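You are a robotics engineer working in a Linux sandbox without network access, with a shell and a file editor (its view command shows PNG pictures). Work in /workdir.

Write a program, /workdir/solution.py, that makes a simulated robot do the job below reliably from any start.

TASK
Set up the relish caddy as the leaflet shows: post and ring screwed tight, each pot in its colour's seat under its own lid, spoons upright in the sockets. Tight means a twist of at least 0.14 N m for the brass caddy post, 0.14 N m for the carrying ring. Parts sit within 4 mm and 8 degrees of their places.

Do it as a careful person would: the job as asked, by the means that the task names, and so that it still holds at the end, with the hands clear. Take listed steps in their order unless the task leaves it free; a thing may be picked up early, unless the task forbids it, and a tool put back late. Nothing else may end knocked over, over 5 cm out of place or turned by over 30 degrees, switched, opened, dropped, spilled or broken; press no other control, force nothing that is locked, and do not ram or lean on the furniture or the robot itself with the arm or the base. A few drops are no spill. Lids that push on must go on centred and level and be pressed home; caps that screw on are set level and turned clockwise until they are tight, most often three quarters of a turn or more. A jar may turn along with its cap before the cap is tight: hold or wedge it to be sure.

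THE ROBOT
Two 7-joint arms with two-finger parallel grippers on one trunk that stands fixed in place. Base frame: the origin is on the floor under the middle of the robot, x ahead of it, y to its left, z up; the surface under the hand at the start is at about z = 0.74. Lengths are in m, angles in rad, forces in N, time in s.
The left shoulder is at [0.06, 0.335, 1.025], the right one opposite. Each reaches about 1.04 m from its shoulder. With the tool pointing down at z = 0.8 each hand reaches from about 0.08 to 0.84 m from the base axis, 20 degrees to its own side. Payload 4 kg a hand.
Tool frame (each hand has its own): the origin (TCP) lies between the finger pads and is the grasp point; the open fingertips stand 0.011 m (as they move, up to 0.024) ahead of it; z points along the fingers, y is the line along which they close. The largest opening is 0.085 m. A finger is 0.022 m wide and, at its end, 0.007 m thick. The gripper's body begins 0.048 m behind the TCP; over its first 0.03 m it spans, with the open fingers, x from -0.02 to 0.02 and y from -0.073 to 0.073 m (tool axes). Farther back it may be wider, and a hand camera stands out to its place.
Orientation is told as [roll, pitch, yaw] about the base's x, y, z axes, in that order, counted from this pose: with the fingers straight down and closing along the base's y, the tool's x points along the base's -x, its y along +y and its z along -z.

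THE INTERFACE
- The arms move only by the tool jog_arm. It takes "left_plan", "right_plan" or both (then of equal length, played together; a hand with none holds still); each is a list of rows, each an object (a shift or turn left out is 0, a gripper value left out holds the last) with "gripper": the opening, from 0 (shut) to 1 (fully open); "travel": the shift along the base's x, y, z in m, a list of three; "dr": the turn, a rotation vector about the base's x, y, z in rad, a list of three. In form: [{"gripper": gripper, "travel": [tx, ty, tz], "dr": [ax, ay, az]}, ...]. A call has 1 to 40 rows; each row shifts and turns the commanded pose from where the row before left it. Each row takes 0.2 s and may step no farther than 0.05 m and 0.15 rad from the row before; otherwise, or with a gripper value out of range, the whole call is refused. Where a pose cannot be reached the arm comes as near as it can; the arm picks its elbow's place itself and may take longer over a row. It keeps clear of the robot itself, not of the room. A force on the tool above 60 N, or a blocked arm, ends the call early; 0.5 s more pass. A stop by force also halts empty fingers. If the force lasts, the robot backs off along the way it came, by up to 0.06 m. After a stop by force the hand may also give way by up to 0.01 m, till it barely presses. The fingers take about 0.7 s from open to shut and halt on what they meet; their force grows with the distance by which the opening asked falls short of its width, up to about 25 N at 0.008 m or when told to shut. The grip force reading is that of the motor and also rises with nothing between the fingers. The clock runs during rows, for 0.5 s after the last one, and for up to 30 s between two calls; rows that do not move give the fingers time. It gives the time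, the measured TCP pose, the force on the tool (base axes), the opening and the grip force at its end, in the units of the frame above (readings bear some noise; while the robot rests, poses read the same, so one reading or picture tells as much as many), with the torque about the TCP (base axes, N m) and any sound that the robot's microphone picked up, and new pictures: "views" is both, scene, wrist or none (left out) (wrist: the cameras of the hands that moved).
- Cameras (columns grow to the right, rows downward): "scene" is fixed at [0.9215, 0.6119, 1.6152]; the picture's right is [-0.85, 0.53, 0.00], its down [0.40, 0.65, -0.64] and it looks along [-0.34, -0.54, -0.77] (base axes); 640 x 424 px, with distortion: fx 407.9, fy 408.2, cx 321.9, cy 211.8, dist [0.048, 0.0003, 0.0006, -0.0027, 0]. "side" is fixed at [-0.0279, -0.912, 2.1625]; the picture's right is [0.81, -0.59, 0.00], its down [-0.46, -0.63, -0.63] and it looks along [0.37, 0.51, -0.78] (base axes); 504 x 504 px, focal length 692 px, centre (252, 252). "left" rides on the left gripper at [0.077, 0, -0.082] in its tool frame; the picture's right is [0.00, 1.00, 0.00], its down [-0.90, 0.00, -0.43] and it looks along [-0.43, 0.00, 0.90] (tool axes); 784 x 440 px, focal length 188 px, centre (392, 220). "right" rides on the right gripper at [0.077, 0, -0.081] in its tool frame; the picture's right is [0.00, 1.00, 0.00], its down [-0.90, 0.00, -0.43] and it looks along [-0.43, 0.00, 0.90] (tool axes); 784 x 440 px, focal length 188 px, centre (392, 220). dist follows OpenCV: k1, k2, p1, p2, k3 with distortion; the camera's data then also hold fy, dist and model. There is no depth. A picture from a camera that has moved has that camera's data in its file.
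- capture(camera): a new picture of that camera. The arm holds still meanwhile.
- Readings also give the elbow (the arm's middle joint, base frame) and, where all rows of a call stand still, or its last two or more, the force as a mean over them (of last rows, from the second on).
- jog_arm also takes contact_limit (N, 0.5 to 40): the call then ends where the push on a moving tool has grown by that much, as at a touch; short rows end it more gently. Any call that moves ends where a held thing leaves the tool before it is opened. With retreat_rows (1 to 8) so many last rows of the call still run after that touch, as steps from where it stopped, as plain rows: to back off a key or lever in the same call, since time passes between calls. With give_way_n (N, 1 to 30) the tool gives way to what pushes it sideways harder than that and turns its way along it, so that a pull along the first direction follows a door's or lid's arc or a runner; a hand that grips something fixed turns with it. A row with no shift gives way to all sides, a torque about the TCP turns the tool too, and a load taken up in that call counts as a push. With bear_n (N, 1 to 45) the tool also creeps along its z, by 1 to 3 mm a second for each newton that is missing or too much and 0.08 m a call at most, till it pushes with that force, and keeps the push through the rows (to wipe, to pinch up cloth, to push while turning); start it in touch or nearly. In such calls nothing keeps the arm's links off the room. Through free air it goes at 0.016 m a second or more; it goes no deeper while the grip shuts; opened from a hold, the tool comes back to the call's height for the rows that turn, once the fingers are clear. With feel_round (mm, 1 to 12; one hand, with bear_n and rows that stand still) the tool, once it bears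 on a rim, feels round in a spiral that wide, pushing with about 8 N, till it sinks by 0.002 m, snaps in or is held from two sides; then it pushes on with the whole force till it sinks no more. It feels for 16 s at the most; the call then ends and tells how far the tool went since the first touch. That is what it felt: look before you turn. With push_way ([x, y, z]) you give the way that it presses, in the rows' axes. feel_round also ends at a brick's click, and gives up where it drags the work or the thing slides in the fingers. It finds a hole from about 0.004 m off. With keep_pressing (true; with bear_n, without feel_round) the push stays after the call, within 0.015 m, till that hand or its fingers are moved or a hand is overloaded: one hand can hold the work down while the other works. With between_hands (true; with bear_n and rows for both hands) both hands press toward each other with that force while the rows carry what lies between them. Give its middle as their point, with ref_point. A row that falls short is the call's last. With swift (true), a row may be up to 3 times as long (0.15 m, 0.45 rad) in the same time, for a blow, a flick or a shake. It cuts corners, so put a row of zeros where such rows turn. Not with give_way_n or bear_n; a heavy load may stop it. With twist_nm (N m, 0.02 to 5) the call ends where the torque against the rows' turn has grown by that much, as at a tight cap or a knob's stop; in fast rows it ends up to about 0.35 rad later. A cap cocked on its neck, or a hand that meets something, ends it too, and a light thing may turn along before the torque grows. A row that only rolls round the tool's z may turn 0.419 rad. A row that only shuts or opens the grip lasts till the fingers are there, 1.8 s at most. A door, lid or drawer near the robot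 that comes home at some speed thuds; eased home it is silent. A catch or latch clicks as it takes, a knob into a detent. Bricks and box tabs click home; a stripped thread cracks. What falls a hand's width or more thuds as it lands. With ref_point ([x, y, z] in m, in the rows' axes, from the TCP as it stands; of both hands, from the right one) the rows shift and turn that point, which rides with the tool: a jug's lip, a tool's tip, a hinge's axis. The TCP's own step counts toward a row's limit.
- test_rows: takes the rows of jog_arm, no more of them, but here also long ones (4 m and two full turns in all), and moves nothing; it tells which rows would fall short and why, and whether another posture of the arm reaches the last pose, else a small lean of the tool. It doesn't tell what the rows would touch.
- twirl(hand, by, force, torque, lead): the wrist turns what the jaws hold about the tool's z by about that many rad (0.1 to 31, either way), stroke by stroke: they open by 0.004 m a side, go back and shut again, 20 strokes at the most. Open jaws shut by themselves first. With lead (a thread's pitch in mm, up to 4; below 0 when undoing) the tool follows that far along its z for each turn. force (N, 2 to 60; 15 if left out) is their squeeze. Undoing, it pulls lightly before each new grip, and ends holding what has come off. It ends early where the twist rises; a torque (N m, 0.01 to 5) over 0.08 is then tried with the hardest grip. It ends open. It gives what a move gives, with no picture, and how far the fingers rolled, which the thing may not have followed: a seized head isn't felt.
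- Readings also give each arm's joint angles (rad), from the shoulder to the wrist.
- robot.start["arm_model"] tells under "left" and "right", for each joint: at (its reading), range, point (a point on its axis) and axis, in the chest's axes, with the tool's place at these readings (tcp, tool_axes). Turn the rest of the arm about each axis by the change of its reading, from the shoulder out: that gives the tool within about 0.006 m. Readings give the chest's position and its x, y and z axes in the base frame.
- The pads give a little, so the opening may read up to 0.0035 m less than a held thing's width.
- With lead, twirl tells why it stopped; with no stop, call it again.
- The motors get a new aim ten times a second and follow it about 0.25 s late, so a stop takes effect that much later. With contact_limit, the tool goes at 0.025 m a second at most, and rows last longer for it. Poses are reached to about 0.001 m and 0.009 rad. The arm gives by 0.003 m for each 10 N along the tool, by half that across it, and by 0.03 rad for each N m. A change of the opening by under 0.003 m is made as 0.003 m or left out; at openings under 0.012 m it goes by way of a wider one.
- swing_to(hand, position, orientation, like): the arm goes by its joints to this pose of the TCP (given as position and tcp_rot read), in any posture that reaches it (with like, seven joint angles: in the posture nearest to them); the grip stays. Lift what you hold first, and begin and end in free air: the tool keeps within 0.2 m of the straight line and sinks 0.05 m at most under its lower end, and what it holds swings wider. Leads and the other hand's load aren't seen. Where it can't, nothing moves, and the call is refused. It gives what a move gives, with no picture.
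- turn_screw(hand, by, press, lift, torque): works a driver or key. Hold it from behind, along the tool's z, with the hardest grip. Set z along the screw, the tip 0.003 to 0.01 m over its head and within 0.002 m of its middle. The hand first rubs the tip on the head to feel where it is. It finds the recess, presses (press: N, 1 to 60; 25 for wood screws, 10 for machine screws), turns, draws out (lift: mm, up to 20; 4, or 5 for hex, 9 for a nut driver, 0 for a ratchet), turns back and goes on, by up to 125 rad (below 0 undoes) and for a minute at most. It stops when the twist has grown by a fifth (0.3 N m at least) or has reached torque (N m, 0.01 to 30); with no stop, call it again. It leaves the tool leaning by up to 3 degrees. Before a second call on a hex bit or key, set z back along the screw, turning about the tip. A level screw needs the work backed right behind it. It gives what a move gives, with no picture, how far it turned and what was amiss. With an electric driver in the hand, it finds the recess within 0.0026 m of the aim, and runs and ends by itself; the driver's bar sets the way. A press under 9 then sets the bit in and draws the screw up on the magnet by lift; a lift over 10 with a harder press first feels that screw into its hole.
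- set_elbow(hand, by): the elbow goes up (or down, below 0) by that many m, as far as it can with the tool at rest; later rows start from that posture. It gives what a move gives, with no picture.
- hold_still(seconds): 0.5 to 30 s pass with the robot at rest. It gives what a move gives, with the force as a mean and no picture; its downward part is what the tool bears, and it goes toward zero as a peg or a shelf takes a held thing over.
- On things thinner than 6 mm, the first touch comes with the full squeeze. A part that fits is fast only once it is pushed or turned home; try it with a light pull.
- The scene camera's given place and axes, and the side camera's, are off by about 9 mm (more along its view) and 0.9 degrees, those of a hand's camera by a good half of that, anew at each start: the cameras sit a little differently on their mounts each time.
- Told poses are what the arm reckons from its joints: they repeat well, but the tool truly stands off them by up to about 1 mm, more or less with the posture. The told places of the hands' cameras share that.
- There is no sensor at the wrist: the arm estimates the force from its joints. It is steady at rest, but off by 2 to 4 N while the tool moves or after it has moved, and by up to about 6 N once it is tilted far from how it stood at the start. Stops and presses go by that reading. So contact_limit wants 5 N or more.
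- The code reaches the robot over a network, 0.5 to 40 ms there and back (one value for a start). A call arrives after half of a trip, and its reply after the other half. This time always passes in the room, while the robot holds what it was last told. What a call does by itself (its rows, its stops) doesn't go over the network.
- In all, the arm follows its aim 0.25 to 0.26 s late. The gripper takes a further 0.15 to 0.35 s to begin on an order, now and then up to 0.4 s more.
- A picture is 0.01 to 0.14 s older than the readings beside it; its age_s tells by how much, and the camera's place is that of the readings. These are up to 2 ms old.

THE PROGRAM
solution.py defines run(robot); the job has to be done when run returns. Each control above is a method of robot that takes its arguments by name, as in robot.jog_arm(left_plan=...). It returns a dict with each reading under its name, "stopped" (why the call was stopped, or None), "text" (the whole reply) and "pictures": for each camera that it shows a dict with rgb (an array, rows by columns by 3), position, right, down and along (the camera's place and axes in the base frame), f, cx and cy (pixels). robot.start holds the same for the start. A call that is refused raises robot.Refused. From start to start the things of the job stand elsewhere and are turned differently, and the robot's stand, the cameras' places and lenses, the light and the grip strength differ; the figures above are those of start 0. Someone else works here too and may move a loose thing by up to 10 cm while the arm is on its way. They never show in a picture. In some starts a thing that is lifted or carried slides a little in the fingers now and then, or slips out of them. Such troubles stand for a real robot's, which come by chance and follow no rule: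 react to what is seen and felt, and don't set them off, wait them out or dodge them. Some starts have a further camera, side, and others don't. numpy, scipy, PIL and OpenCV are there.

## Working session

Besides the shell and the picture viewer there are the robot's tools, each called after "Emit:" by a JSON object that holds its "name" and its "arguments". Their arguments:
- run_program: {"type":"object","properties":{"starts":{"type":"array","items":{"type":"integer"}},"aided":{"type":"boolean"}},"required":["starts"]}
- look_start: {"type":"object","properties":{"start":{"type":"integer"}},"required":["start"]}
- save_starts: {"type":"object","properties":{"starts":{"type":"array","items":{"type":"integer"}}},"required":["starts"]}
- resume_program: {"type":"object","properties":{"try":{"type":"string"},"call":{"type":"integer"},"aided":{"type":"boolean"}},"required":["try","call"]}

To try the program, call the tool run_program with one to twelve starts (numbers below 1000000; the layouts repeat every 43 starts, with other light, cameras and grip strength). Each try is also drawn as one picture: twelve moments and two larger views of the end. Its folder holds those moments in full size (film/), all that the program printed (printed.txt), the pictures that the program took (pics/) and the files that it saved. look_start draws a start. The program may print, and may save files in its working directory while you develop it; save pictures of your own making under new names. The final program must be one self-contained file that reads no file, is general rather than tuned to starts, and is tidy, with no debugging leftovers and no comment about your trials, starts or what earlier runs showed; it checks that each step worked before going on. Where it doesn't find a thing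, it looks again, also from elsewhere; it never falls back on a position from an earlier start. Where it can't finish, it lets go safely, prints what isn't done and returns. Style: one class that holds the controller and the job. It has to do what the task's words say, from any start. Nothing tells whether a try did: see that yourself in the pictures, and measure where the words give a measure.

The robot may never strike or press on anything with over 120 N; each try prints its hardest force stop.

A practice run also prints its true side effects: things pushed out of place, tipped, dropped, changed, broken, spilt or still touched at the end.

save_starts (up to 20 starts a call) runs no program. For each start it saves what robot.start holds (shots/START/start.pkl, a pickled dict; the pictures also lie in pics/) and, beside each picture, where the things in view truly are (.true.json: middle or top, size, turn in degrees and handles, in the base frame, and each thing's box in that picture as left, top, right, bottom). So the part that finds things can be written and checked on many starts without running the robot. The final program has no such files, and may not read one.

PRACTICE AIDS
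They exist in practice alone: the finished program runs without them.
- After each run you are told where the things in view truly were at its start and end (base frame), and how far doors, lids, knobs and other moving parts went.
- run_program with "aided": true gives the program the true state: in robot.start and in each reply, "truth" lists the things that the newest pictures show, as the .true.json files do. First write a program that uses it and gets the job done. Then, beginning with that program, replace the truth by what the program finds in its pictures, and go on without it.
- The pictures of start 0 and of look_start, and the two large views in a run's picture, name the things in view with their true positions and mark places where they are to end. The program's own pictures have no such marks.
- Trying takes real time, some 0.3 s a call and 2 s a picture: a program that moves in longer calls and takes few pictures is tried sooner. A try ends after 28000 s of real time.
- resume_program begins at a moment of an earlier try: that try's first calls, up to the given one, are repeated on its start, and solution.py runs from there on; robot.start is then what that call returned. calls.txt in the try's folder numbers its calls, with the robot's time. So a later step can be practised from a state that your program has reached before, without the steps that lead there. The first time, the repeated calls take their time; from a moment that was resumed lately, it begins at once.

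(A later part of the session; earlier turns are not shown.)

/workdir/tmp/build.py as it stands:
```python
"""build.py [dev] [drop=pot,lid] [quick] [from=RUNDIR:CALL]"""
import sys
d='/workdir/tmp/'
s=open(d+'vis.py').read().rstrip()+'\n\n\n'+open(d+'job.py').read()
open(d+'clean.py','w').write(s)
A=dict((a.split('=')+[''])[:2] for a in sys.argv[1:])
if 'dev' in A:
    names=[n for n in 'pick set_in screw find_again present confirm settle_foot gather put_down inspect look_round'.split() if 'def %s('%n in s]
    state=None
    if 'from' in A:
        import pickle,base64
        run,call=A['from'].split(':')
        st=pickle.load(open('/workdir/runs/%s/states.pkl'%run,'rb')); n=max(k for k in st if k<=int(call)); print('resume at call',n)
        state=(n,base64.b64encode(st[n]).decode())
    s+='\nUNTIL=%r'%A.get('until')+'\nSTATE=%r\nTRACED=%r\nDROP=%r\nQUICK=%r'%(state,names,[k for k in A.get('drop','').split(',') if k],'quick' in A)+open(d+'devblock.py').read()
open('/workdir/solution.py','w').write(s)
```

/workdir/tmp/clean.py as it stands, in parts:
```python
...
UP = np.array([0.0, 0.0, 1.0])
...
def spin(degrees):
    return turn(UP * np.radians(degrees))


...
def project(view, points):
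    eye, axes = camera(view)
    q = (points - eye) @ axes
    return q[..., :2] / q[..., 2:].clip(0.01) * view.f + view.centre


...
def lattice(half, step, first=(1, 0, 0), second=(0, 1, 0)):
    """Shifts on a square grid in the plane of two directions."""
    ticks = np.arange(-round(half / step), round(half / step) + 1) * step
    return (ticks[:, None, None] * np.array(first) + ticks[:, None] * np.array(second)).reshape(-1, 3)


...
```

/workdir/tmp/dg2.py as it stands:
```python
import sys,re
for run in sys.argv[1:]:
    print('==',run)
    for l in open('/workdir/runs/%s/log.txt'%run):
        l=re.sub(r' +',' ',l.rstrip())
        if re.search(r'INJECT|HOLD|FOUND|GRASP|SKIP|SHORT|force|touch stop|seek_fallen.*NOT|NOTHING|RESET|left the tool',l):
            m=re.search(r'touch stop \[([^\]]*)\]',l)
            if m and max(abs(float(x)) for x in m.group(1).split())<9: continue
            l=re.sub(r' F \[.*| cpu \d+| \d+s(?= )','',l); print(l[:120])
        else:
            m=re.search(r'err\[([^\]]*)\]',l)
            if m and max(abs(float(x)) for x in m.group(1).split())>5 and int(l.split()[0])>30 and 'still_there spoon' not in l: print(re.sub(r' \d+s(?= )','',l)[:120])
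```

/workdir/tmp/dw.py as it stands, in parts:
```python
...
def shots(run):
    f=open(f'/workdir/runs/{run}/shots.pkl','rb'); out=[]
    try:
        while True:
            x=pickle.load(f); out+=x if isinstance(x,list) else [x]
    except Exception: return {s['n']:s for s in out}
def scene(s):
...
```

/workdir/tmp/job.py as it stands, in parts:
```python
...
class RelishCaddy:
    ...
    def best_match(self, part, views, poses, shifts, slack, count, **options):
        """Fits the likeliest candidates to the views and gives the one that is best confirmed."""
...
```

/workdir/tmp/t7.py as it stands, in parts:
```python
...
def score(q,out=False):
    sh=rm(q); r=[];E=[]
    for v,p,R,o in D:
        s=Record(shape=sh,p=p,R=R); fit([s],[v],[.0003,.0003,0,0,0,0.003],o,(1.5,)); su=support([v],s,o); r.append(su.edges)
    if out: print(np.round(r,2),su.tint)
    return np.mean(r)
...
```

```bash
cd /workdir; cut -c1-120 runs/026_start54/log.txt; for s in 51 50 52 53 55; do python3 tmp/dg2.py 026_start$s | grep -v "seek_fallen.*NOT\|NOTHING" | cut -c1-100 | head -32; done
```

```text
5 11s      seek yellow pot ok 0.77/0.98/1.00 err[-2.9 -9.6 0.5]
5 11s      seek blue pot ok 0.73/0.85/1.00 err[-3.3 -9.0 0.5]
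5 11s      seek red pot ok 0.77/0.99/1.00 err[-3.5 -9.8 0.5]
5 11s      seek green pot ok 0.73/0.95/1.00 err[-2.9 -9.1 0.5]
5 11s      seek yellow lid ok 0.79/0.98/1.00 err[-2.7 -10.2 0.0]
5 11s      seek blue lid ok 0.76/0.99/1.00 err[-3.5 -9.7 0.0]
5 11s      seek red lid ok 0.80/0.98/1.00 err[-3.2 -9.9 0.0]
5 11s      seek green lid ok 0.78/0.93/1.00 err[-2.8 -9.5 0.0]
17 32s calibrate right True [-0.9 8.8 -6.5] [-0.05 -0.12  0.12]  err[-0.7 -0.1 0.5]
17 32s      seek spoon rack ok 0.60/0.67/1.00
22 58s      seek foot ok 0.70/0.99/1.00 err[2.1 3.3 0.5]
22 58s      seek turntable ok 0.74/1.00/1.00 err[2.5 4.1 0.5] dyaw 0.5
24 71s      seek post ok 0.49/0.99/1.00 err[2.4 4.6 0.0]
== 026_start51
156 INJECT drop blue pot [528.0 166.2 831.0] 14 17
166 FOUND blue pot [536.0 161.7 799.3] fallen
170 HOLD cost 114 skew 0 stands False grounded False spot 27
170 GRASP blue pot right True 0.0547 yaw 33 tilt 2 z 0.8052
184 FOUND blue pot [615.5 -35.1 768.0] fallen
188 HOLD cost 100 skew 0 stands False grounded False spot 28
188 GRASP blue pot right True 0.0552 yaw -60 tilt 0 z 0.7743
201 FOUND blue pot [617.8 -39.8 768.3] fallen
205 HOLD cost 100 skew 0 stands False grounded False spot 28
205 GRASP blue pot right True 0.0552 yaw -60 tilt 0 z 0.7743
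218 FOUND blue pot [613.7 -32.3 768.3] fallen
222 HOLD cost 102 skew 0 stands False grounded False spot 28
222 GRASP blue pot right True 0.0552 yaw -60 tilt -0 z 0.7747
235 FOUND blue pot [618.5 -40.6 768.4] fallen
239 HOLD cost 101 skew 0 stands False grounded False spot 27
239 GRASP blue pot right True 0.0552 yaw -60 tilt -0 z 0.7749
252 FOUND blue pot [616.0 -37.3 768.1] fallen
256 HOLD cost 100 skew 0 stands False grounded False spot 27
256 GRASP blue pot right True 0.0552 yaw -60 tilt 0 z 0.7747
269 FOUND blue pot [622.5 -48.4 768.1] fallen
273 HOLD cost 100 skew 0 stands False grounded False spot 28
273 GRASP blue pot right True 0.0552 yaw -60 tilt 0 z 0.7749
286 FOUND blue pot [608.1 -23.0 768.0] fallen
290 HOLD cost 100 skew 0 stands False grounded False spot 27
290 GRASP blue pot right True 0.0547 yaw -60 tilt -0 z 0.7749
303 FOUND blue pot [616.5 -37.0 767.8] fallen
307 HOLD cost 100 skew 0 stands False grounded False spot 28
307 GRASP blue pot right True 0.0552 yaw -60 tilt 0 z 0.7746
320 FOUND blue pot [617.1 -37.7 767.9] fallen
320 SKIP the blue pot does not go into its place
464 track green lid NOT 0.42/0.81/1.00 d5.3 err[-5.7 0.5 0.0]
== 026_start50
166 INJECT drop blue pot [586.1 140.1 829.6] 14 17
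170 touch stop [0.2 0.6 -41.7]
180 FOUND blue pot [623.5 -67.8 771.5] standing
217 INJECT drop red pot [585.6 138.2 861.7] 15 20
227 FOUND red pot [533.9 87.1 765.2] fallen
235 FOUND red pot [534.0 87.5 765.1] fallen
239 HOLD cost 100 skew 0 stands False grounded False spot 28
239 GRASP red pot right True 0.0551 yaw -116 tilt -0 z 0.7713
252 FOUND red pot [595.6 -88.2 768.4] fallen
256 HOLD cost 15 skew 0 stands True grounded False spot 32
256 GRASP red pot right True 0.0496 yaw -150 tilt -45 z 0.7733
270 FOUND red pot [604.8 -82.8 771.5] standing
371 INJECT drop red lid [586.2 137.5 862.5] 11 14
381 seek_fallen red lid ok 0.75/0.94/1.00 err[8.4 8.1 -6.4] tilt 119.6/true 61
381 FOUND red lid [575.4 84.1 759.6] fallen
389 seek_fallen red lid ok 0.78/0.99/0.93 err[8.7 8.6 -5.2] tilt 118.9/true 61
389 FOUND red lid [575.7 84.6 760.8] fallen
393 HOLD cost 110 skew 0 stands False grounded False spot 8
393 GRASP red lid right True 0.0496 yaw 50 tilt 1 z 0.7795
396 touch stop [0.4 0.4 -9.9]
406 FOUND red lid [526.8 -80.7 759.0] standing
445 INJECT drop blue lid [585.0 141.7 862.7] 15 17
455 FOUND blue lid [543.3 88.7 756.3] fallen
463 FOUND blue lid [543.6 89.3 756.5] fallen
468 HOLD cost 346 skew 0 stands False grounded False spot 8
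468 GRASP blue lid right True 0.0493 yaw -229 tilt 12 z 0.7798
472 touch stop [0.5 -0.0 -9.4]
482 FOUND blue lid [516.7 -61.8 760.0] fallen
486 HOLD cost 11 skew 0 stands True grounded False spot 8
486 GRASP blue lid right True 0.0499 yaw -107 tilt -30 z 0.7784
499 FOUND blue lid [567.1 -104.8 759.0] standing
== 026_start52
161 INJECT drop blue pot [496.3 91.5 860.8] 13 20
171 FOUND blue pot [527.2 19.5 767.5] standing
179 FOUND blue pot [526.9 19.9 767.5] standing
216 INJECT drop red pot [606.8 -164.2 861.3] 4 22
226 FOUND red pot [628.5 -210.0 771.5] standing
234 FOUND red pot [628.3 -209.8 771.5] standing
339 INJECT drop red lid [500.1 36.6 861.8] 9 15
349 FOUND red lid [518.0 -44.1 760.7] fallen
357 FOUND red lid [517.7 -44.2 760.1] fallen
361 HOLD cost 3 skew 0 stands True grounded False spot 25
361 GRASP red lid right True 0.0177 yaw -270 tilt -0 z 0.7886
374 FOUND red lid [604.2 -153.1 759.0] standing
412 INJECT drop blue lid [493.3 61.7 861.8] 13 18
422 FOUND blue lid [473.0 22.5 756.8] fallen
427 HOLD cost 120 skew 0 stands False grounded False spot 8
427 GRASP blue lid right True 0.0493 yaw -172 tilt -30 z 0.7747
430 touch stop [-0.4 -0.1 -9.0]
437 RESET right [0.433, 0.838, 0.517, 1.237, 2.73, -1.173, 0.138] look_from
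439 RESET done True [-1.004, 0.55, -1.552, 1.674, 0.555, 1.475, 2.532]
443 FOUND blue lid [582.2 -166.5 760.2] fallen
447 HOLD cost 11 skew 0 stands True grounded False spot 8
447 GRASP blue lid right True 0.0496 yaw -146 tilt -30 z 0.7783
460 FOUND blue lid [566.8 -178.8 759.0] standing
== 026_start53
150 INJECT drop blue pot [633.8 5.8 861.0] 9 18
160 FOUND blue pot [649.3 -56.4 777.6] fallen
168 FOUND blue pot [649.1 -56.9 777.5] fallen
172 HOLD cost 3 skew 0 stands True grounded False spot 38
172 GRASP blue pot right True 0.0495 yaw -92 tilt 0 z 0.7951
185 FOUND blue pot [656.0 -134.5 771.5] standing
222 INJECT drop red pot [615.5 71.5 861.6] 15 21
240 FOUND red pot [416.2 221.5 765.2] fallen
248 FOUND red pot [416.9 221.5 766.0] fallen
252 HOLD cost 15 skew 0 stands True grounded False spot 32
252 GRASP red pot right True 0.0495 yaw -146 tilt -45 z 0.7709
265 FOUND red pot [658.0 -171.6 771.5] standing
367 INJECT drop red lid [616.7 71.3 862.1] 12 14
377 FOUND red lid [552.5 -14.0 759.1] fallen
385 FOUND red lid [551.9 -14.2 758.6] fallen
390 HOLD cost 3 skew 0 stands True grounded False spot 25
390 GRASP red lid right True 0.0175 yaw -280 tilt -0 z 0.7877
394 touch stop [0.0 -0.1 -12.0]
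404 FOUND red lid [654.8 -173.1 759.0] standing
444 INJECT drop blue lid [612.8 72.8 861.9] 14 17
454 FOUND blue lid [576.9 -25.6 755.2] fallen
462 FOUND blue lid [576.7 -25.4 756.1] fallen
466 HOLD cost 102 skew 0 stands False grounded False spot 8
466 GRASP blue lid right True 0.0488 yaw -95 tilt 0 z 0.7786
469 touch stop [0.3 0.0 -9.3]
479 FOUND blue lid [641.1 -189.9 760.3] fallen
483 HOLD cost 11 skew 0 stands True grounded False spot 8
483 GRASP blue lid right True 0.0495 yaw -171 tilt -30 z 0.7782
497 FOUND blue lid [615.8 -194.5 759.0] standing
== 026_start55
150 INJECT drop blue pot [589.4 42.0 829.3] 16 18
160 FOUND blue pot [589.4 41.6 795.5] mounted
177 INJECT drop red pot [611.3 -30.6 861.5] 12 21
187 FOUND red pot [689.1 -104.7 768.4] fallen
195 FOUND red pot [688.9 -104.7 768.3] fallen
199 HOLD cost 101 skew 0 stands False grounded False spot 27
199 GRASP red pot right True 0.0549 yaw 38 tilt 0 z 0.7748
212 FOUND red pot [660.3 -193.4 767.7] fallen
216 HOLD cost 15 skew 0 stands True grounded False spot 32
216 GRASP red pot right True 0.0493 yaw -165 tilt -45 z 0.7730
230 FOUND red pot [653.7 -205.9 771.5] standing
332 INJECT drop red lid [590.3 39.1 862.2] 12 14
342 FOUND red lid [501.9 -21.9 755.0] standing
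350 FOUND red lid [502.0 -21.9 755.0] standing
387 INJECT drop blue lid [587.9 -75.1 862.1] 10 18
397 FOUND blue lid [579.9 -123.2 759.0] standing
```

```bash
cd /workdir/tmp; python3 build.py; cat > t42.py <<'E'
from dw import *
S=shots('026_start54'); ks=[k for k in sorted(S) if S[k]['hand']=='left']; ims=[]
V=[scene(S[k]) for k in ks]; job=V[-1][0]
for i in range(1,len(V)):
    vs=[V[i-1][1],V[i][1]]; part=job.ring; c=np.array([0.592,0.266,0.744]); o=[]
    for w in (vs,vs[1:]):
        g=job.best_match(part,w,[(c,spin(a)) for a in range(0,180,30)],lattice(.02,.002),[0.01,0.01,0.005,0,0,.2],4)
        o.append('%.2f/%.2f/%.2f %s'%(g.score.edges,g.score.tint,g.score.share,np.round(1e3*(g.p-c))) if g.score.merit else '-')
    print(ks[i],o)
for _,v in V:
    x,y=np.int32(project(v,c+.025*UP)); im=np.pad(v.rgb,((50,50),(50,50),(0,0)))[max(y,0):y+100,max(x,0):x+100]
    ims.append(cv2.resize(im,(200,200),interpolation=cv2.INTER_CUBIC))
cv2.imwrite('a.png',np.hstack(ims)[...,::-1])
E
python3 t42.py; grep -h "seek \(ring\|post\)" ../runs/02[2-6]*/log.txt | awk '$1<36{split($6,a,"/"); print $4, a[1], $1}' | sort | awk '{printf "%s %s@%s; ",$1,$2,$3}'; grep -h "calibrate" ../runs/02[2-6]*/log.txt | awk '{print $4,$5}' | sort | uniq -c
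```

```text
22 ['0.33/0.78/1.00 [ 5. 13.  1.]', '0.49/0.85/1.00 [ 3. 11. -0.]']
24 ['0.38/0.58/1.00 [ 4. 11. -1.]', '0.56/0.88/1.00 [ 1. -3. -1.]']
26 ['0.59/0.90/1.00 [ 2.  3. -9.]', '0.60/0.89/1.00 [-0.  4. -4.]']
28 ['0.50/0.83/1.00 [ 2.  3. -6.]', '0.62/0.97/1.00 [-1. 14. -2.]']
30 ['0.50/0.56/1.00 [-0. -0. -3.]', '0.69/0.78/1.00 [-0. -0. -3.]']
post 0.46@22; post 0.49@24; post 0.50@22; post 0.51@22; post 0.53@22; post 0.53@22; post 0.53@26; post 0.54@22; post 0.54@24; post 0.55@22; post 0.56@22; post 0.56@22; post 0.56@22; post 0.57@22; post 0.57@22; post 0.57@22; post 0.57@22; post 0.57@26; post 0.58@22; post 0.58@22; post 0.58@22; post 0.60@22; post 0.60@22; post 0.60@22; post 0.61@22; post 0.62@22; post 0.63@22; post 0.63@22; post 0.63@24; post 0.64@26; ring 0.45@24; ring 0.45@24; ring 0.47@22; ring 0.47@22; ring 0.48@22; ring 0.49@22; ring 0.50@22; ring 0.50@22; ring 0.52@22; ring 0.54@22; ring 0.54@22; ring 0.54@22; ring 0.54@22; ring 0.56@22; ring 0.58@22; ring 0.58@22; ring 0.58@22; ring 0.58@24; ring 0.59@22; ring 0.60@22; ring 0.60@22; ring 0.61@22; ring 0.61@24; ring 0.65@22; ring 0.65@22; ring 0.65@22; ring 0.65@24; ring 0.67@22; ring 0.70@22;      29 left True
     30 right True
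```

View /workdir/tmp/a.png

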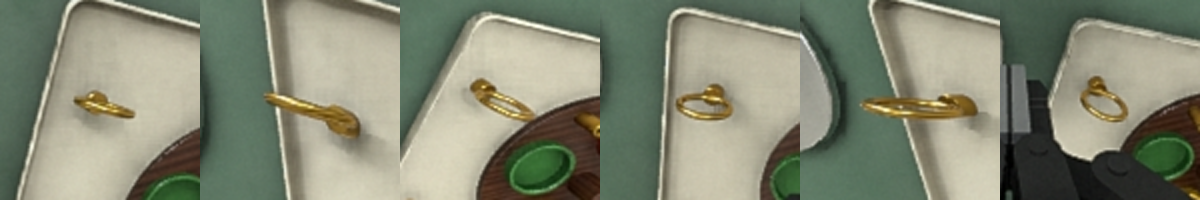

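```bash
cd /workdir && wc -l tmp/vis.py tmp/job.py tmp/devblock.py && cat tmp/vis.py
```

```text
  496 tmp/vis.py
 1112 tmp/job.py
  136 tmp/devblock.py
 1744 total
from itertools import product
from types import SimpleNamespace as Record

import cv2
import numpy as np
from scipy.spatial.transform import Rotation

UP = np.array([0.0, 0.0, 1.0])
TABLE = 0.740
TRAY = 0.744
SEAT_RADIUS = 0.060
SOCKET_RADIUS = 0.084
RACK_HOLES = (-90, -30, 30, 90)
COLOURS = ('yellow', 'blue', 'red', 'green')
MOUNT_PLACE = np.array([0.077, 0.0, -0.081])
MOUNT_AXES = Rotation.from_euler('zyx', [90, -25.36, 0], degrees=True).as_matrix()


def turn(vector):
    return Rotation.from_rotvec(vector).as_matrix()


def spin(degrees):
    return turn(UP * np.radians(degrees))


def way(degrees):
    return spin(degrees)[:, 0]


def reach_of_tips(opening):
    """How far the fingertips stand ahead of the TCP."""
    return 0.024 - 0.0572 + np.sqrt(0.0572 ** 2 - (opening / 2 - 0.005) ** 2)


def cone(z0, r0, z1, r1, marks=0, at=(0, 0, 0), flat=1.0):
    """A solid piece round an upright axis; marks is the number of samples on each outline."""
    return np.diag([1.0, flat, z1 - z0]), np.add(at, UP * z0), r0, r1, marks


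def rod(a, b, radius, normal):
    """A round piece from a to b in a plane with the given normal."""
    along = np.subtract(b, a)
    return np.c_[np.cross(normal, along) / np.linalg.norm(along), normal, along], np.array(a), radius, radius, 1


def circle(z, radius, count=None, at=(0, 0, 0)):
    count = count or int(np.clip(radius * 1.3, 8, 56))
    angle = np.arange(count) * 2 * np.pi / count
    return np.c_[radius * np.cos(angle), radius * np.sin(angle), np.full(count, z)] + at


def model(cones, rims, tints):
    """Packs a part's solid pieces, sharp rims and coloured spots, given in mm."""
    frame, origin, r0, r1, marks = (np.array(column) for column in zip(*cones))
    ends = [circle(z, r, int(np.clip(r, 4, 24))) @ axes.T + at for axes, at, *radii, _ in cones for z, r in enumerate(radii)]
    return Record(
        skin=np.vstack(ends) * 1e-3, cuts=[], profile=None,
        frame=frame * 1e-3, inverse=np.linalg.inv(frame * 1e-3), origin=origin * 1e-3, r0=r0, r1=r1,
        marked=np.repeat(np.arange(len(cones)), marks),
        share=np.concatenate([(np.arange(n) + 0.5) / max(n, 1) for n in marks]),
        rim=np.vstack(rims) * 1e-3,
        rim_way=np.vstack([np.roll(rim, -1, 0) - np.roll(rim, 1, 0) for rim in rims]),
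        tints=[(name, np.array(spots) * 1e-3) for name, spots in tints])


def foot_model():
    return model(
        [cone(0, 68.5, 7.7, 69.6), cone(7.7, 69, 13.5, 24), cone(13.5, 24, 20.3, 22), cone(20.3, 6.6, 55.5, 6.6, 10),
         cone(55.5, 2.4, 66, 2.4, 4)],
        [circle(0, 68.5), circle(7.7, 69.6), circle(20.3, 22, 12), circle(55.5, 6.6)],
        [('grey', np.vstack([circle(8, 60, 12), circle(10, 36, 6)]))])


def turntable_model():
    cones = [cone(0, 97.4, 7.7, 97.7), cone(7.7, 14, 35, 14, 4)]
    rims = [circle(0.5, 97.4), circle(7.7, 97.7), circle(35, 14), circle(35, 7)]
    tints = []
    for k, colour in enumerate(COLOURS):
        seat, socket = 1e3 * SEAT_RADIUS * way(45 + 90 * k), 1e3 * SOCKET_RADIUS * way(90 * k)
        cones += [cone(7.7, 29, 17.6, 29.6, at=seat), cone(7.7, 7, 29.7, 7, 4, socket)]
        rims += [circle(8, 29, 24, seat), circle(17.6, 29.6, 24, seat), circle(17.6, 26.1, 16, seat),
                 circle(29.7, 7, 10, socket), circle(29.7, 3.8, 8, socket)]
        tints.append((colour, circle(16, 17, 5, seat)))
    return model(cones, rims, tints)


def post_model():
    return model(
        [cone(0, 10, 14.7, 10, 4), cone(14.7, 5.2, 57.8, 5.2, 10), cone(57.8, 13, 71.5, 13, 5),
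         cone(71.5, 5.3, 84.7, 5.3, 3), cone(84.7, 2.5, 94, 2.5, 3)],
        [circle(0.7, 10), circle(14.7, 10), circle(57.8, 13), circle(71.5, 13), circle(84.7, 5.3)],
        [('yellow', np.vstack([circle(7, 6, 4), circle(63, 8, 4), np.outer([25, 35, 45, 78], UP)]))])


def ring_model():
    loop = circle(0, 19.1, 24)[:, [0, 2, 1]] + 33.8 * UP
    return model(
        [cone(0, 7.8, 13, 7.8, 4)] + [rod(a, b, 2.8, (0, 1, 0)) for a, b in zip(loop, np.roll(loop, -1, 0))],
        [circle(0.4, 7.8), circle(13, 7.8)],
        [('yellow', np.vstack([circle(6, 4, 4), loop[::2]]))])


def pot_model(colour):
    return model(
        [cone(0, 24, 2.3, 25), cone(2.3, 25.3, 45, 24.9, 9), cone(45, 24.9, 55, 23.2)],
        [circle(2.3, 25), circle(55, 23.2), circle(55, 18.8)],
        [(colour, np.vstack([circle(46, 21, 10), circle(15, 16, 4)]))])


def lid_model(colour):
    return model(
        [cone(0, 18.5, 6.6, 18.5), cone(6.6, 24.8, 10, 24.7), cone(10, 24.7, 15, 7), cone(15, 7, 20, 7),
         cone(20, 8.8, 28, 8.8, 3), cone(28, 8.8, 29.6, 7.7)],
        [circle(6.6, 24.8), circle(10, 24.7), circle(29.6, 7.7)],
        [(colour, np.vstack([circle(10, 19, 10), circle(25, 4, 3)]))])


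def spoon_pieces(buried, x):
    angle = np.linspace(0.1, np.pi - 0.1, 9)
    bowl = np.c_[84.7 - 14.4 * np.cos(angle), 10.5 * np.sin(angle)]
    return ([cone(buried, 2.9, 70.3, 2.9, int(68 - buried) // 3, (x, 0, 0))]
            + [cone(*a, *b, 2, (x, -1.6, 0), 0.28) for a, b in zip(bowl, bowl[1:])])


def spoon_model(buried=0.0):
    """A spoon whose handle is out of sight up to the given height."""
    return model(spoon_pieces(buried, 0), [circle(buried + 0.3, 2.9, 12)], [('grey', np.outer([79, 84, 89], UP))])


def stray_spoon_model():
    """A spoon among clutter: the bowl and both halves of the handle each have to stand out for a match to count."""
    shape = spoon_model()
    shape.cuts = [0.035, 0.070]
    handle = [(z, 2.9) for z in np.linspace(4, 64, 10)]
    shape.profile = 1e-3 * np.array(handle + [(77, 8.9), (82, 10.3), (87, 10.3), (92, 9)])
    return shape


def rack_pieces():
    return [cone(0, 12, 21.6, 12, at=(x, 0, 0)) for x in np.linspace(-104, 104, 19)]


def rack_model():
    """The wooden rack with its spoons."""
    corners = np.array([[-115, -12, 22], [115, -12, 22], [115, 12, 22], [-115, 12, 22], [-115, -12, 22]])
    rim = np.vstack([np.linspace(a, b, int(np.linalg.norm(b - a) / 5), False) for a, b in zip(corners, corners[1:])])
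    return model(rack_pieces() + [piece for x in RACK_HOLES for piece in spoon_pieces(22, x)], [rim],
                 [('grey', [[x, 0, z] for x in RACK_HOLES for z in (80, 88)])])


def tray_model(half, start, end, pieces=()):
    """A tray's rim, and what is fixed on the tray, as things to keep clear of."""
    corners = np.array([[-half, start, 0], [half, start, 0], [half, end, 0], [-half, end, 0], [-half, start, 0]])
    rim = [rod(a + z * UP, b + z * UP, 2, UP) for a, b in zip(corners, corners[1:]) for z in (0, 4, 8)]
    return model([*pieces, *rim], [circle(0, 1)], [])


def outline(shape, eye):
    """Points and tangents of the edges that an eye would see, all in the part's frame."""
    k = shape.marked
    local = np.einsum('nij,nj->ni', shape.inverse[k], eye - shape.origin[k])
    slope = shape.r1[k] - shape.r0[k]
    cosine = (shape.r0[k] + slope * local[:, 2]) / np.hypot(local[:, 0], local[:, 1]).clip(1e-6)
    seen = np.abs(cosine) < 0.95
    points, tangents = [shape.rim], [shape.rim_way]
    for side in (-1, 1):
        angle = np.arctan2(local[:, 1], local[:, 0]) + side * np.arccos(cosine.clip(-1, 1))
        out = np.c_[np.cos(angle), np.sin(angle), 0 * angle]
        point = out * (shape.r0[k] + slope * shape.share)[:, None] + np.outer(shape.share, UP)
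        points.append((np.einsum('nij,nj->ni', shape.frame[k], point) + shape.origin[k])[seen])
        tangents.append(np.einsum('nij,nj->ni', shape.frame[k], out * slope[:, None] + UP)[seen])
    tangents = np.vstack(tangents)
    return np.vstack(points), tangents / np.linalg.norm(tangents, axis=1, keepdims=True)


def hidden(points, eye, part):
    """Which points the part hides from the eye."""
    shape = part.shape
    start = np.einsum('nij,mnj->mni', shape.inverse, ((points - part.p) @ part.R)[:, None] - shape.origin)
    ray = np.einsum('nij,nj->ni', shape.inverse, (eye - part.p) @ part.R - shape.origin) - start
    skin = 2e-4 * np.linalg.norm(shape.inverse[:, 2], axis=1)
    ends = (np.stack([skin, 1 - skin])[:, None] - start[..., 2]) / (ray[..., 2] + 1e-12)
    first, last = ends.min(0).clip(0, 1), ends.max(0).clip(0, 1)
    nearest = -(start[..., :2] * ray[..., :2]).sum(2) / (ray[..., :2] ** 2).sum(2).clip(1e-12)
    inside = np.zeros(first.shape, bool)
    for t in (first, last, nearest.clip(first, last)):
        q = start + ray * t[..., None]
        inside |= np.hypot(q[..., 0], q[..., 1]) < shape.r0 + (shape.r1 - shape.r0) * q[..., 2] - 0.35
    return (inside & (first < last)).any(1)


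def finger_hulls(opening):
    """Corner points of convex pieces that enclose the fingers, in the tool's frame."""
    tip, half = reach_of_tips(opening), opening / 2
    levels = [(tip, 0.011, half, half + 0.007), (tip - 0.035, 0.012, half, half + 0.012),
              (tip - 0.045, 0.019, half - 0.002, half + 0.029), (-0.078, 0.020, 0.004, 0.058 + 0.35 * half)]
    return [np.array([[x, side * y, z] for z, wide, inner, outer in pair for x in (-wide, wide) for y in (inner, outer)])
            for side in (-1, 1) for pair in zip(levels, levels[1:])]


def ramp(value, low, high):
    return np.clip((value - low) / (high - low), 0, 1)


def tint_maps(image):
    """Likelihood of each paint at each pixel; the green table top serves as the colour reference."""
    log = np.log(cv2.GaussianBlur(image, (0, 0), 0.9) + 3)
    chroma = log[..., [0, 2]] - log[..., 1:2]
    upper = chroma[:240:3, ::3].reshape(-1, 2)
    upper = upper[upper[:, 0] < -0.05]
    centre = np.array([-0.2, -0.17])
    for radius in (0.25, 0.12, 0.06, 0.06):
        near = upper[np.linalg.norm(upper - centre, axis=1) < radius]
        centre = np.median(near, 0) if len(near) > 500 else centre
    red, blue = np.moveaxis(chroma - centre - [0.22, 0.08], 2, 0)
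    hue, depth = np.degrees(np.arctan2(blue, red)), np.hypot(red, blue)

    def paint(middle, spread, least):
        return ramp(np.abs(hue - middle), spread + 15, spread) * ramp(depth, least, least + 0.15)

    return {'red': paint(-8, 17, 0.25), 'yellow': paint(-72, 15, 0.28), 'blue': paint(118, 30, 0.15),
            'green': paint(-128, 15, 0.27), 'grey': ramp(depth, 0.24, 0.12) * ramp(red, -0.16, -0.08)}


def edge_maps(image):
    """Strength of edges for each of eight directions of their normal."""
    dx, dy = (cv2.Scharr(image, -1, *order) / 32 for order in ((1, 0), (0, 1)))
    xx, xy, yy = (cv2.GaussianBlur((a * b).sum(2), (0, 0), 0.6) for a, b in ((dx, dx), (dx, dy), (dy, dy)))
    size = np.sqrt(xx + yy) + 1e-3
    strength = size ** 2 / (size ** 2 + 4.5 ** 2)
    for angle in np.arange(8) * np.pi / 8:
        c, s = float(np.cos(angle)), float(np.sin(angle))
        yield strength * ((c * c * xx + 2 * c * s * xy + s * s * yy) / size ** 2).clip(0, 1) ** 3


def camera(view):
    """Place and axes of a view's camera, with the present calibration of its mount."""
    return view.p + view.R @ view.mount.p, view.R @ view.mount.R


def project(view, points):
    eye, axes = camera(view)
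    q = (points - eye) @ axes
    return q[..., :2] / q[..., 2:].clip(0.01) * view.f + view.centre


def as_bytes(shares):
    return np.uint8(255.0 * np.asarray(shares))


def make_view(picture, tcp, mount):
    """Prepares a hand camera's picture, without the lowest rows, which show only the gripper."""
    image = cv2.GaussianBlur(picture['rgb'][:356].astype(np.float32), (0, 0), 0.6)
    axes = Rotation.from_matrix(np.c_[picture['right'], picture['down'], picture['along']]).as_matrix()
    edges = [as_bytes(strength) for strength in edge_maps(image)]
    return Record(
        p=tcp, R=axes @ MOUNT_AXES.T, mount=mount, f=picture['f'], centre=np.array([picture['cx'], picture['cy']]),
        image=image, shades=np.log(image + 8) @ np.float32(np.eye(3) - 0.2), tints={name: as_bytes(tint) for name, tint in tint_maps(image).items()}, edges=np.array(edges),
        soft_edges=np.array([cv2.GaussianBlur(cv2.dilate(e, np.ones((3, 3))), (0, 0), 0.8) for e in edges]),
        blind=np.pad(np.zeros(np.subtract(image.shape[:2], 8), bool), 4, constant_values=True))


def blank_out_fingers(view, p, R, opening, margin):
    mask = np.zeros(view.blind.shape, np.uint8)
    eye, axes = camera(view)
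    for hull in finger_hulls(opening):
        corners = p + hull @ R.T
        if ((corners - eye) @ axes[:, 2]).max() > 0.01:
            cv2.fillConvexPoly(mask, cv2.convexHull(np.int32(np.round(project(view, corners)))), 1)
    view.blind |= cv2.dilate(mask, np.ones((margin, margin), np.uint8)) > 0


def cells(view, pixels):
    """Row and column of the pixels; those outside the picture fall on its blind border."""
    rows, columns = view.blind.shape
    return (pixels[..., 1] + 0.5).astype(int).clip(0, rows - 1), (pixels[..., 0] + 0.5).astype(int).clip(0, columns - 1)


def uncovered(view, points, part, others):
    """Which points of a part are not hidden by any other part."""
    eye, keep = camera(view)[0], np.ones(len(points), bool)
    for other in others:
        if other is not part:
            keep[keep] = ~hidden(points[keep], eye, other)
    return keep


def visible_edges(view, part, others=()):
    """The part's edge points that should show: in its own frame, as pixels, and their normals."""
    eye = camera(view)[0]
    local, tangents = outline(part.shape, (eye - part.p) @ part.R)
    points = part.p + local @ part.R.T
    keep = ~hidden(points, eye, part) & uncovered(view, points, part, others)
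    pixels = project(view, points[keep])
    along = project(view, points[keep] + 1e-4 * tangents[keep] @ part.R.T) - pixels
    along /= np.linalg.norm(along, axis=1, keepdims=True).clip(1e-9)
    return local[keep], pixels, np.c_[along[:, 1], -along[:, 0]]


def direction_bins(normals):
    return np.round(np.arctan2(normals[:, 1], normals[:, 0]) * 8 / np.pi).astype(int) % 8


def nearest_edges(view, pixels, normals, width):
    """Offset along each normal to the likeliest edge within width pixels, and that edge's contrast."""
    steps = np.arange(-width - 1, width + 1.01, 0.25)
    line = pixels[:, None] + normals[:, None] * steps[:, None]
    profile = sum(cv2.remap(view.image, np.float32(line + side * normals[:, None, ::-1] * [-1, 1]), None,
                            cv2.INTER_CUBIC, borderMode=cv2.BORDER_REPLICATE) for side in (-0.7, 0, 0.7)) / 3
    slope, steps = np.linalg.norm(profile[:, 4:] - profile[:, :-4], axis=2), steps[2:-2]
    peak = (slope[:, 1:-1] >= slope[:, 2:]) & (slope[:, 1:-1] > slope[:, :-2])
    merit = peak * np.sqrt(slope[:, 1:-1]) * np.exp(-(steps[1:-1] / width) ** 2)
    best = merit.argmax(1) + 1
    before, top, after = (slope[np.arange(len(best)), best + k] for k in (-1, 0, 1))
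    offset = steps[best] + 0.125 * (before - after) / np.minimum(before - 2 * top + after, -1e-6)
    return np.where(peak.any(1), offset, 0), top * peak.any(1)


def edge_equations(view, part, seed, others, width, axes, pivot):
    """Misfit of the edges found near the seed's, with its change by the part's and the mount's pose."""
    local, pixels, normals = visible_edges(view, seed, others)
    shown = ~view.blind[cells(view, pixels)]
    if not shown.any():
        return np.zeros(0), np.zeros(0), np.zeros((0, 6)), np.zeros((0, 6))
    local, pixels, normals = local[shown], pixels[shown], normals[shown]
    offset, contrast = nearest_edges(view, pixels, normals, width)
    points = part.p + local @ part.R.T
    misfit = ((project(view, points) - pixels) * normals).sum(1) - offset
    eye, frame = camera(view)
    q = (points - eye) @ frame
    slope = np.c_[normals, -(normals * q[:, :2]).sum(1) / q[:, 2]] * view.f / q[:, 2:] @ frame.T
    return (misfit, ramp(contrast, 3, 15), np.c_[slope @ axes, np.cross(points - pivot, slope) @ axes],
            -np.c_[slope @ view.R, np.cross(points - eye, slope) @ view.R])


def fit(parts, views, slack, others=(), widths=(4, 3, 2, 1.5, 1.5), about=None, mount_slack=(0,) * 6, seeds=None):
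    """Moves the parts, and the camera's mount if it has slack, till their edges lie on those seen.

    slack is the expected error along and round the base's axes, or those of the pose `about`.
    seeds holds, for each view, copies of the parts as they appear in that view alone.
    """
    sigma = np.r_[np.tile(slack, len(parts)), mount_slack]
    total = np.zeros(len(sigma))
    mount = views[0].mount
    axes = about[1] if about else np.eye(3)
    for width in widths:
        misfits, weights, slopes = [], [], []
        for v, view in enumerate(views):
            for k, part in enumerate(parts):
                seed = seeds[v][k] if seeds else part
                if seed is None:
                    continue
                misfit, weight, by_part, by_mount = edge_equations(
                    view, part, seed, () if seeds else others, width, axes, about[0] if about else part.p)
                slope = np.zeros((len(misfit), len(sigma)))
                slope[:, 6 * k:6 * k + 6], slope[:, -6:] = by_part, by_mount
                misfits.append(misfit), weights.append(weight), slopes.append(slope * sigma)
        misfit, weight, slope = np.concatenate(misfits), np.concatenate(weights), np.vstack(slopes)
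        step = np.zeros(len(sigma))
        for scale in ((30, 3, 1, 0.5) if seeds else (width, width / 3, width / 5, width / 5)):
            trust = weight / (1 + ((misfit + slope @ step) / scale) ** 2)
            step = -np.linalg.solve(slope.T * trust @ slope + np.eye(len(sigma)), slope.T @ (trust * misfit) + total)
        total, seeds = total + step, None
        moves = (step * sigma).reshape(-1, 2, 3)
        for part, (shift, twist) in zip(parts, moves):
            pivot, rotation = about[0] if about else part.p, turn(axes @ twist)
            part.p, part.R = pivot + rotation @ (part.p - pivot) + axes @ shift, rotation @ part.R
        mount.p, mount.R = mount.p + moves[-1, 0], turn(moves[-1, 1]) @ mount.R


def sections(shape, heights):
    """For each height on a part, a row that is one at the section that it lies in."""
    return np.eye(len(shape.cuts) + 1)[np.digitize(heights, shape.cuts)]


def relief_score(view, part, shifts, others):
    """How well the weakest section of a grey part stands out from both its flanks, and the share of it in view."""
    heights, radii = part.shape.profile.T
    spine = part.p + np.outer(heights, part.R[:, 2])
    side = np.cross(part.R[:, 2], spine - camera(view)[0])
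    offsets = np.c_[-radii - 0.003, -0.45 * radii, 0.45 * radii, radii + 0.003] / np.linalg.norm(side, axis=1)[:, None]
    where = cells(view, project(view, spine[:, None] + side[:, None] * offsets[..., None] + shifts[:, None, None]))
    shades, member = view.shades[where], sections(part.shape, heights)
    contrast = np.linalg.norm(shades[:, :, ::3] - shades[:, :, 1:3], axis=3).min(2)
    grey = view.tints['grey'][where] / 255
    relief = np.maximum(ramp(contrast, 0.04, 0.14), 1 - grey[:, :, ::3].max(2)) * grey[:, :, 1:3].mean(2)
    shown = ~view.blind[where].any(2) & uncovered(view, spine, part, others)
    return ramp((((relief * shown) @ member + 0.3) / (shown @ member + 0.5)).min(1), 0.2, 0.9), shown.mean(1)


def tint_score(view, part, shifts, others=()):
    """How well the part's colours show for each shift of it, and the share of its spots in view."""
    if part.shape.profile is not None:
        return relief_score(view, part, shifts, others)
    score, count, total = np.zeros(len(shifts)), np.zeros(len(shifts)), 0
    for name, spots in part.shape.tints:
        points = part.p + spots @ part.R.T
        where = cells(view, project(view, points + shifts[:, None]))
        shown = ~view.blind[where] & uncovered(view, points, part, others)
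        score += (view.tints[name][where] * shown).sum(1) / 255
        count += shown.sum(1)
        total += len(spots)
    return (score + 0.4) / (count + 0.5), count / total


def rough_score(views, part, shifts, cover):
    """A tolerant measure of how well edges and colours agree with the views, for each shift of the part."""
    score, weight = np.zeros((2, len(shifts), len(part.shape.cuts) + 1))
    for view in views:
        local, _, normals = visible_edges(view, part, cover)
        if not len(local):
            continue
        every = slice(None, None, len(local) // 100 + 1)
        where = cells(view, project(view, part.p + local[every] @ part.R.T + shifts[:, None]))
        shown, member = ~view.blind[where], sections(part.shape, local[every, 2])
        member /= member.sum(0).clip(1)
        strength = (view.soft_edges[(direction_bins(normals[every]), *where)] * shown) @ member / 255
        score += strength * (0.3 + tint_score(view, part, shifts)[0][:, None])
        weight += shown @ member
    return (score / (weight + 0.3)).min(1)


def support(views, part, others=()):
    """How much of the part's edges and colours the views confirm, and the largest share of it in view."""
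    found, tried = np.zeros((2, len(part.shape.cuts) + 1))
    tints, shares = [], []
    for view in views:
        local, pixels, normals = visible_edges(view, part, others)
        shown = ~view.blind[cells(view, pixels)]
        if shown.sum() < 8:
            continue
        member = sections(part.shape, local[shown, 2]) / len(visible_edges(view, part)[0])
        pixels, normals = pixels[shown], normals[shown]
        offset, _ = nearest_edges(view, pixels, normals, 1.5)
        strength = view.edges[(direction_bins(normals), *cells(view, pixels + normals * offset[:, None]))]
        found += strength * ramp(np.abs(offset), 1.6, 0.6) @ member / 255
        tried += member.sum(0)
        tints.append(tint_score(view, part, np.zeros((1, 3)), others)[0][0])
        shares.append(member.sum())
    edges = (found / tried.clip(0.06 * len(part.shape.cuts) + 1e-6)).min()
    tint, most = np.dot(tints, shares) / max(sum(shares), 1e-6), max(shares, default=0.0)
    return Record(edges=edges, tint=tint, share=most, merit=edges * ramp(tint, -0.1, 0.7) * ramp(most, 0.05, 0.3))


def lowest(part):
    return part.p[2] + (part.shape.skin @ part.R[2]).min()


def lattice(half, step, first=(1, 0, 0), second=(0, 1, 0)):
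    """Shifts on a square grid in the plane of two directions."""
    ticks = np.arange(-round(half / step), round(half / step) + 1) * step
    return (ticks[:, None, None] * np.array(first) + ticks[:, None] * np.array(second)).reshape(-1, 3)


def candidates(shape, views, poses, shifts, count, cover, taken):
    """The likeliest distinct poses of a part, among the given poses with each of the shifts.

    cover holds the parts that may hide some of it, taken the places at which other parts stand.
    """
    found = []
    for p, R in poses:
        part = Record(shape=shape, p=p, R=R)
        tints, shares = np.array([tint_score(view, part, shifts[::3]) for view in views]).transpose(1, 0, 2)
        if ((tints * shares).sum(0) / shares.sum(0).clip(0.3)).max() > 0.3 or len(poses) == 1:
            score = rough_score(views, part, shifts, cover)
            for place in taken:
                score[np.linalg.norm(p + shifts - place, axis=1) < 0.015] = 0
            found.append((score.max(), p + shifts[score.argmax()], R))
    chosen = []
    for _, p, R in sorted(found, key=lambda entry: -entry[0]):
        if len(chosen) < count and all(np.linalg.norm(p - c.p) > 0.006 or np.abs(R - c.R).max() > 0.2 for c in chosen):
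            chosen.append(Record(shape=shape, p=p, R=R))
    return chosen


def distance(points, part):
    """The least distance from the points to the part."""
    shape = part.shape
    q = np.einsum('nij,mnj->mni', shape.inverse, ((points - part.p) @ part.R)[:, None] - shape.origin)
    radial = 1e-3 * (np.hypot(q[..., 0], q[..., 1]) - shape.r0 - (shape.r1 - shape.r0) * q[..., 2].clip(0, 1))
    axial = np.maximum(-q[..., 2], q[..., 2] - 1) * np.linalg.norm(shape.frame[:, :, 2], axis=1)
    return (np.hypot(radial.clip(0), axial.clip(0)) + np.maximum(radial, axial).clip(None, 0)).min()


def hand_points(opening):
    """Points on the fingers, the gripper's body and the camera, in the tool's frame."""
    points = []
    for hull in finger_hulls(opening):
        corners = hull.reshape(2, 2, 2, 3)
        corners = np.concatenate([corners, corners.mean(1, keepdims=True)], 1)
        points += [(corners[0] + t * (corners[1] - corners[0])).reshape(-1, 3) for t in np.linspace(0, 1, 5)]
    points += [circle(z, 0.045, 12) for z in (-0.085, -0.12, -0.16)]
    points += [MOUNT_PLACE + [x, y, z] for x in (-0.02, 0.015) for y in (-0.025, 0, 0.025) for z in (-0.025, 0.005)]
    points.append([[x, y, -0.048] for x in (-0.02, 0.02) for y in (-0.02, 0, 0.02)])
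    return np.vstack(points)
```

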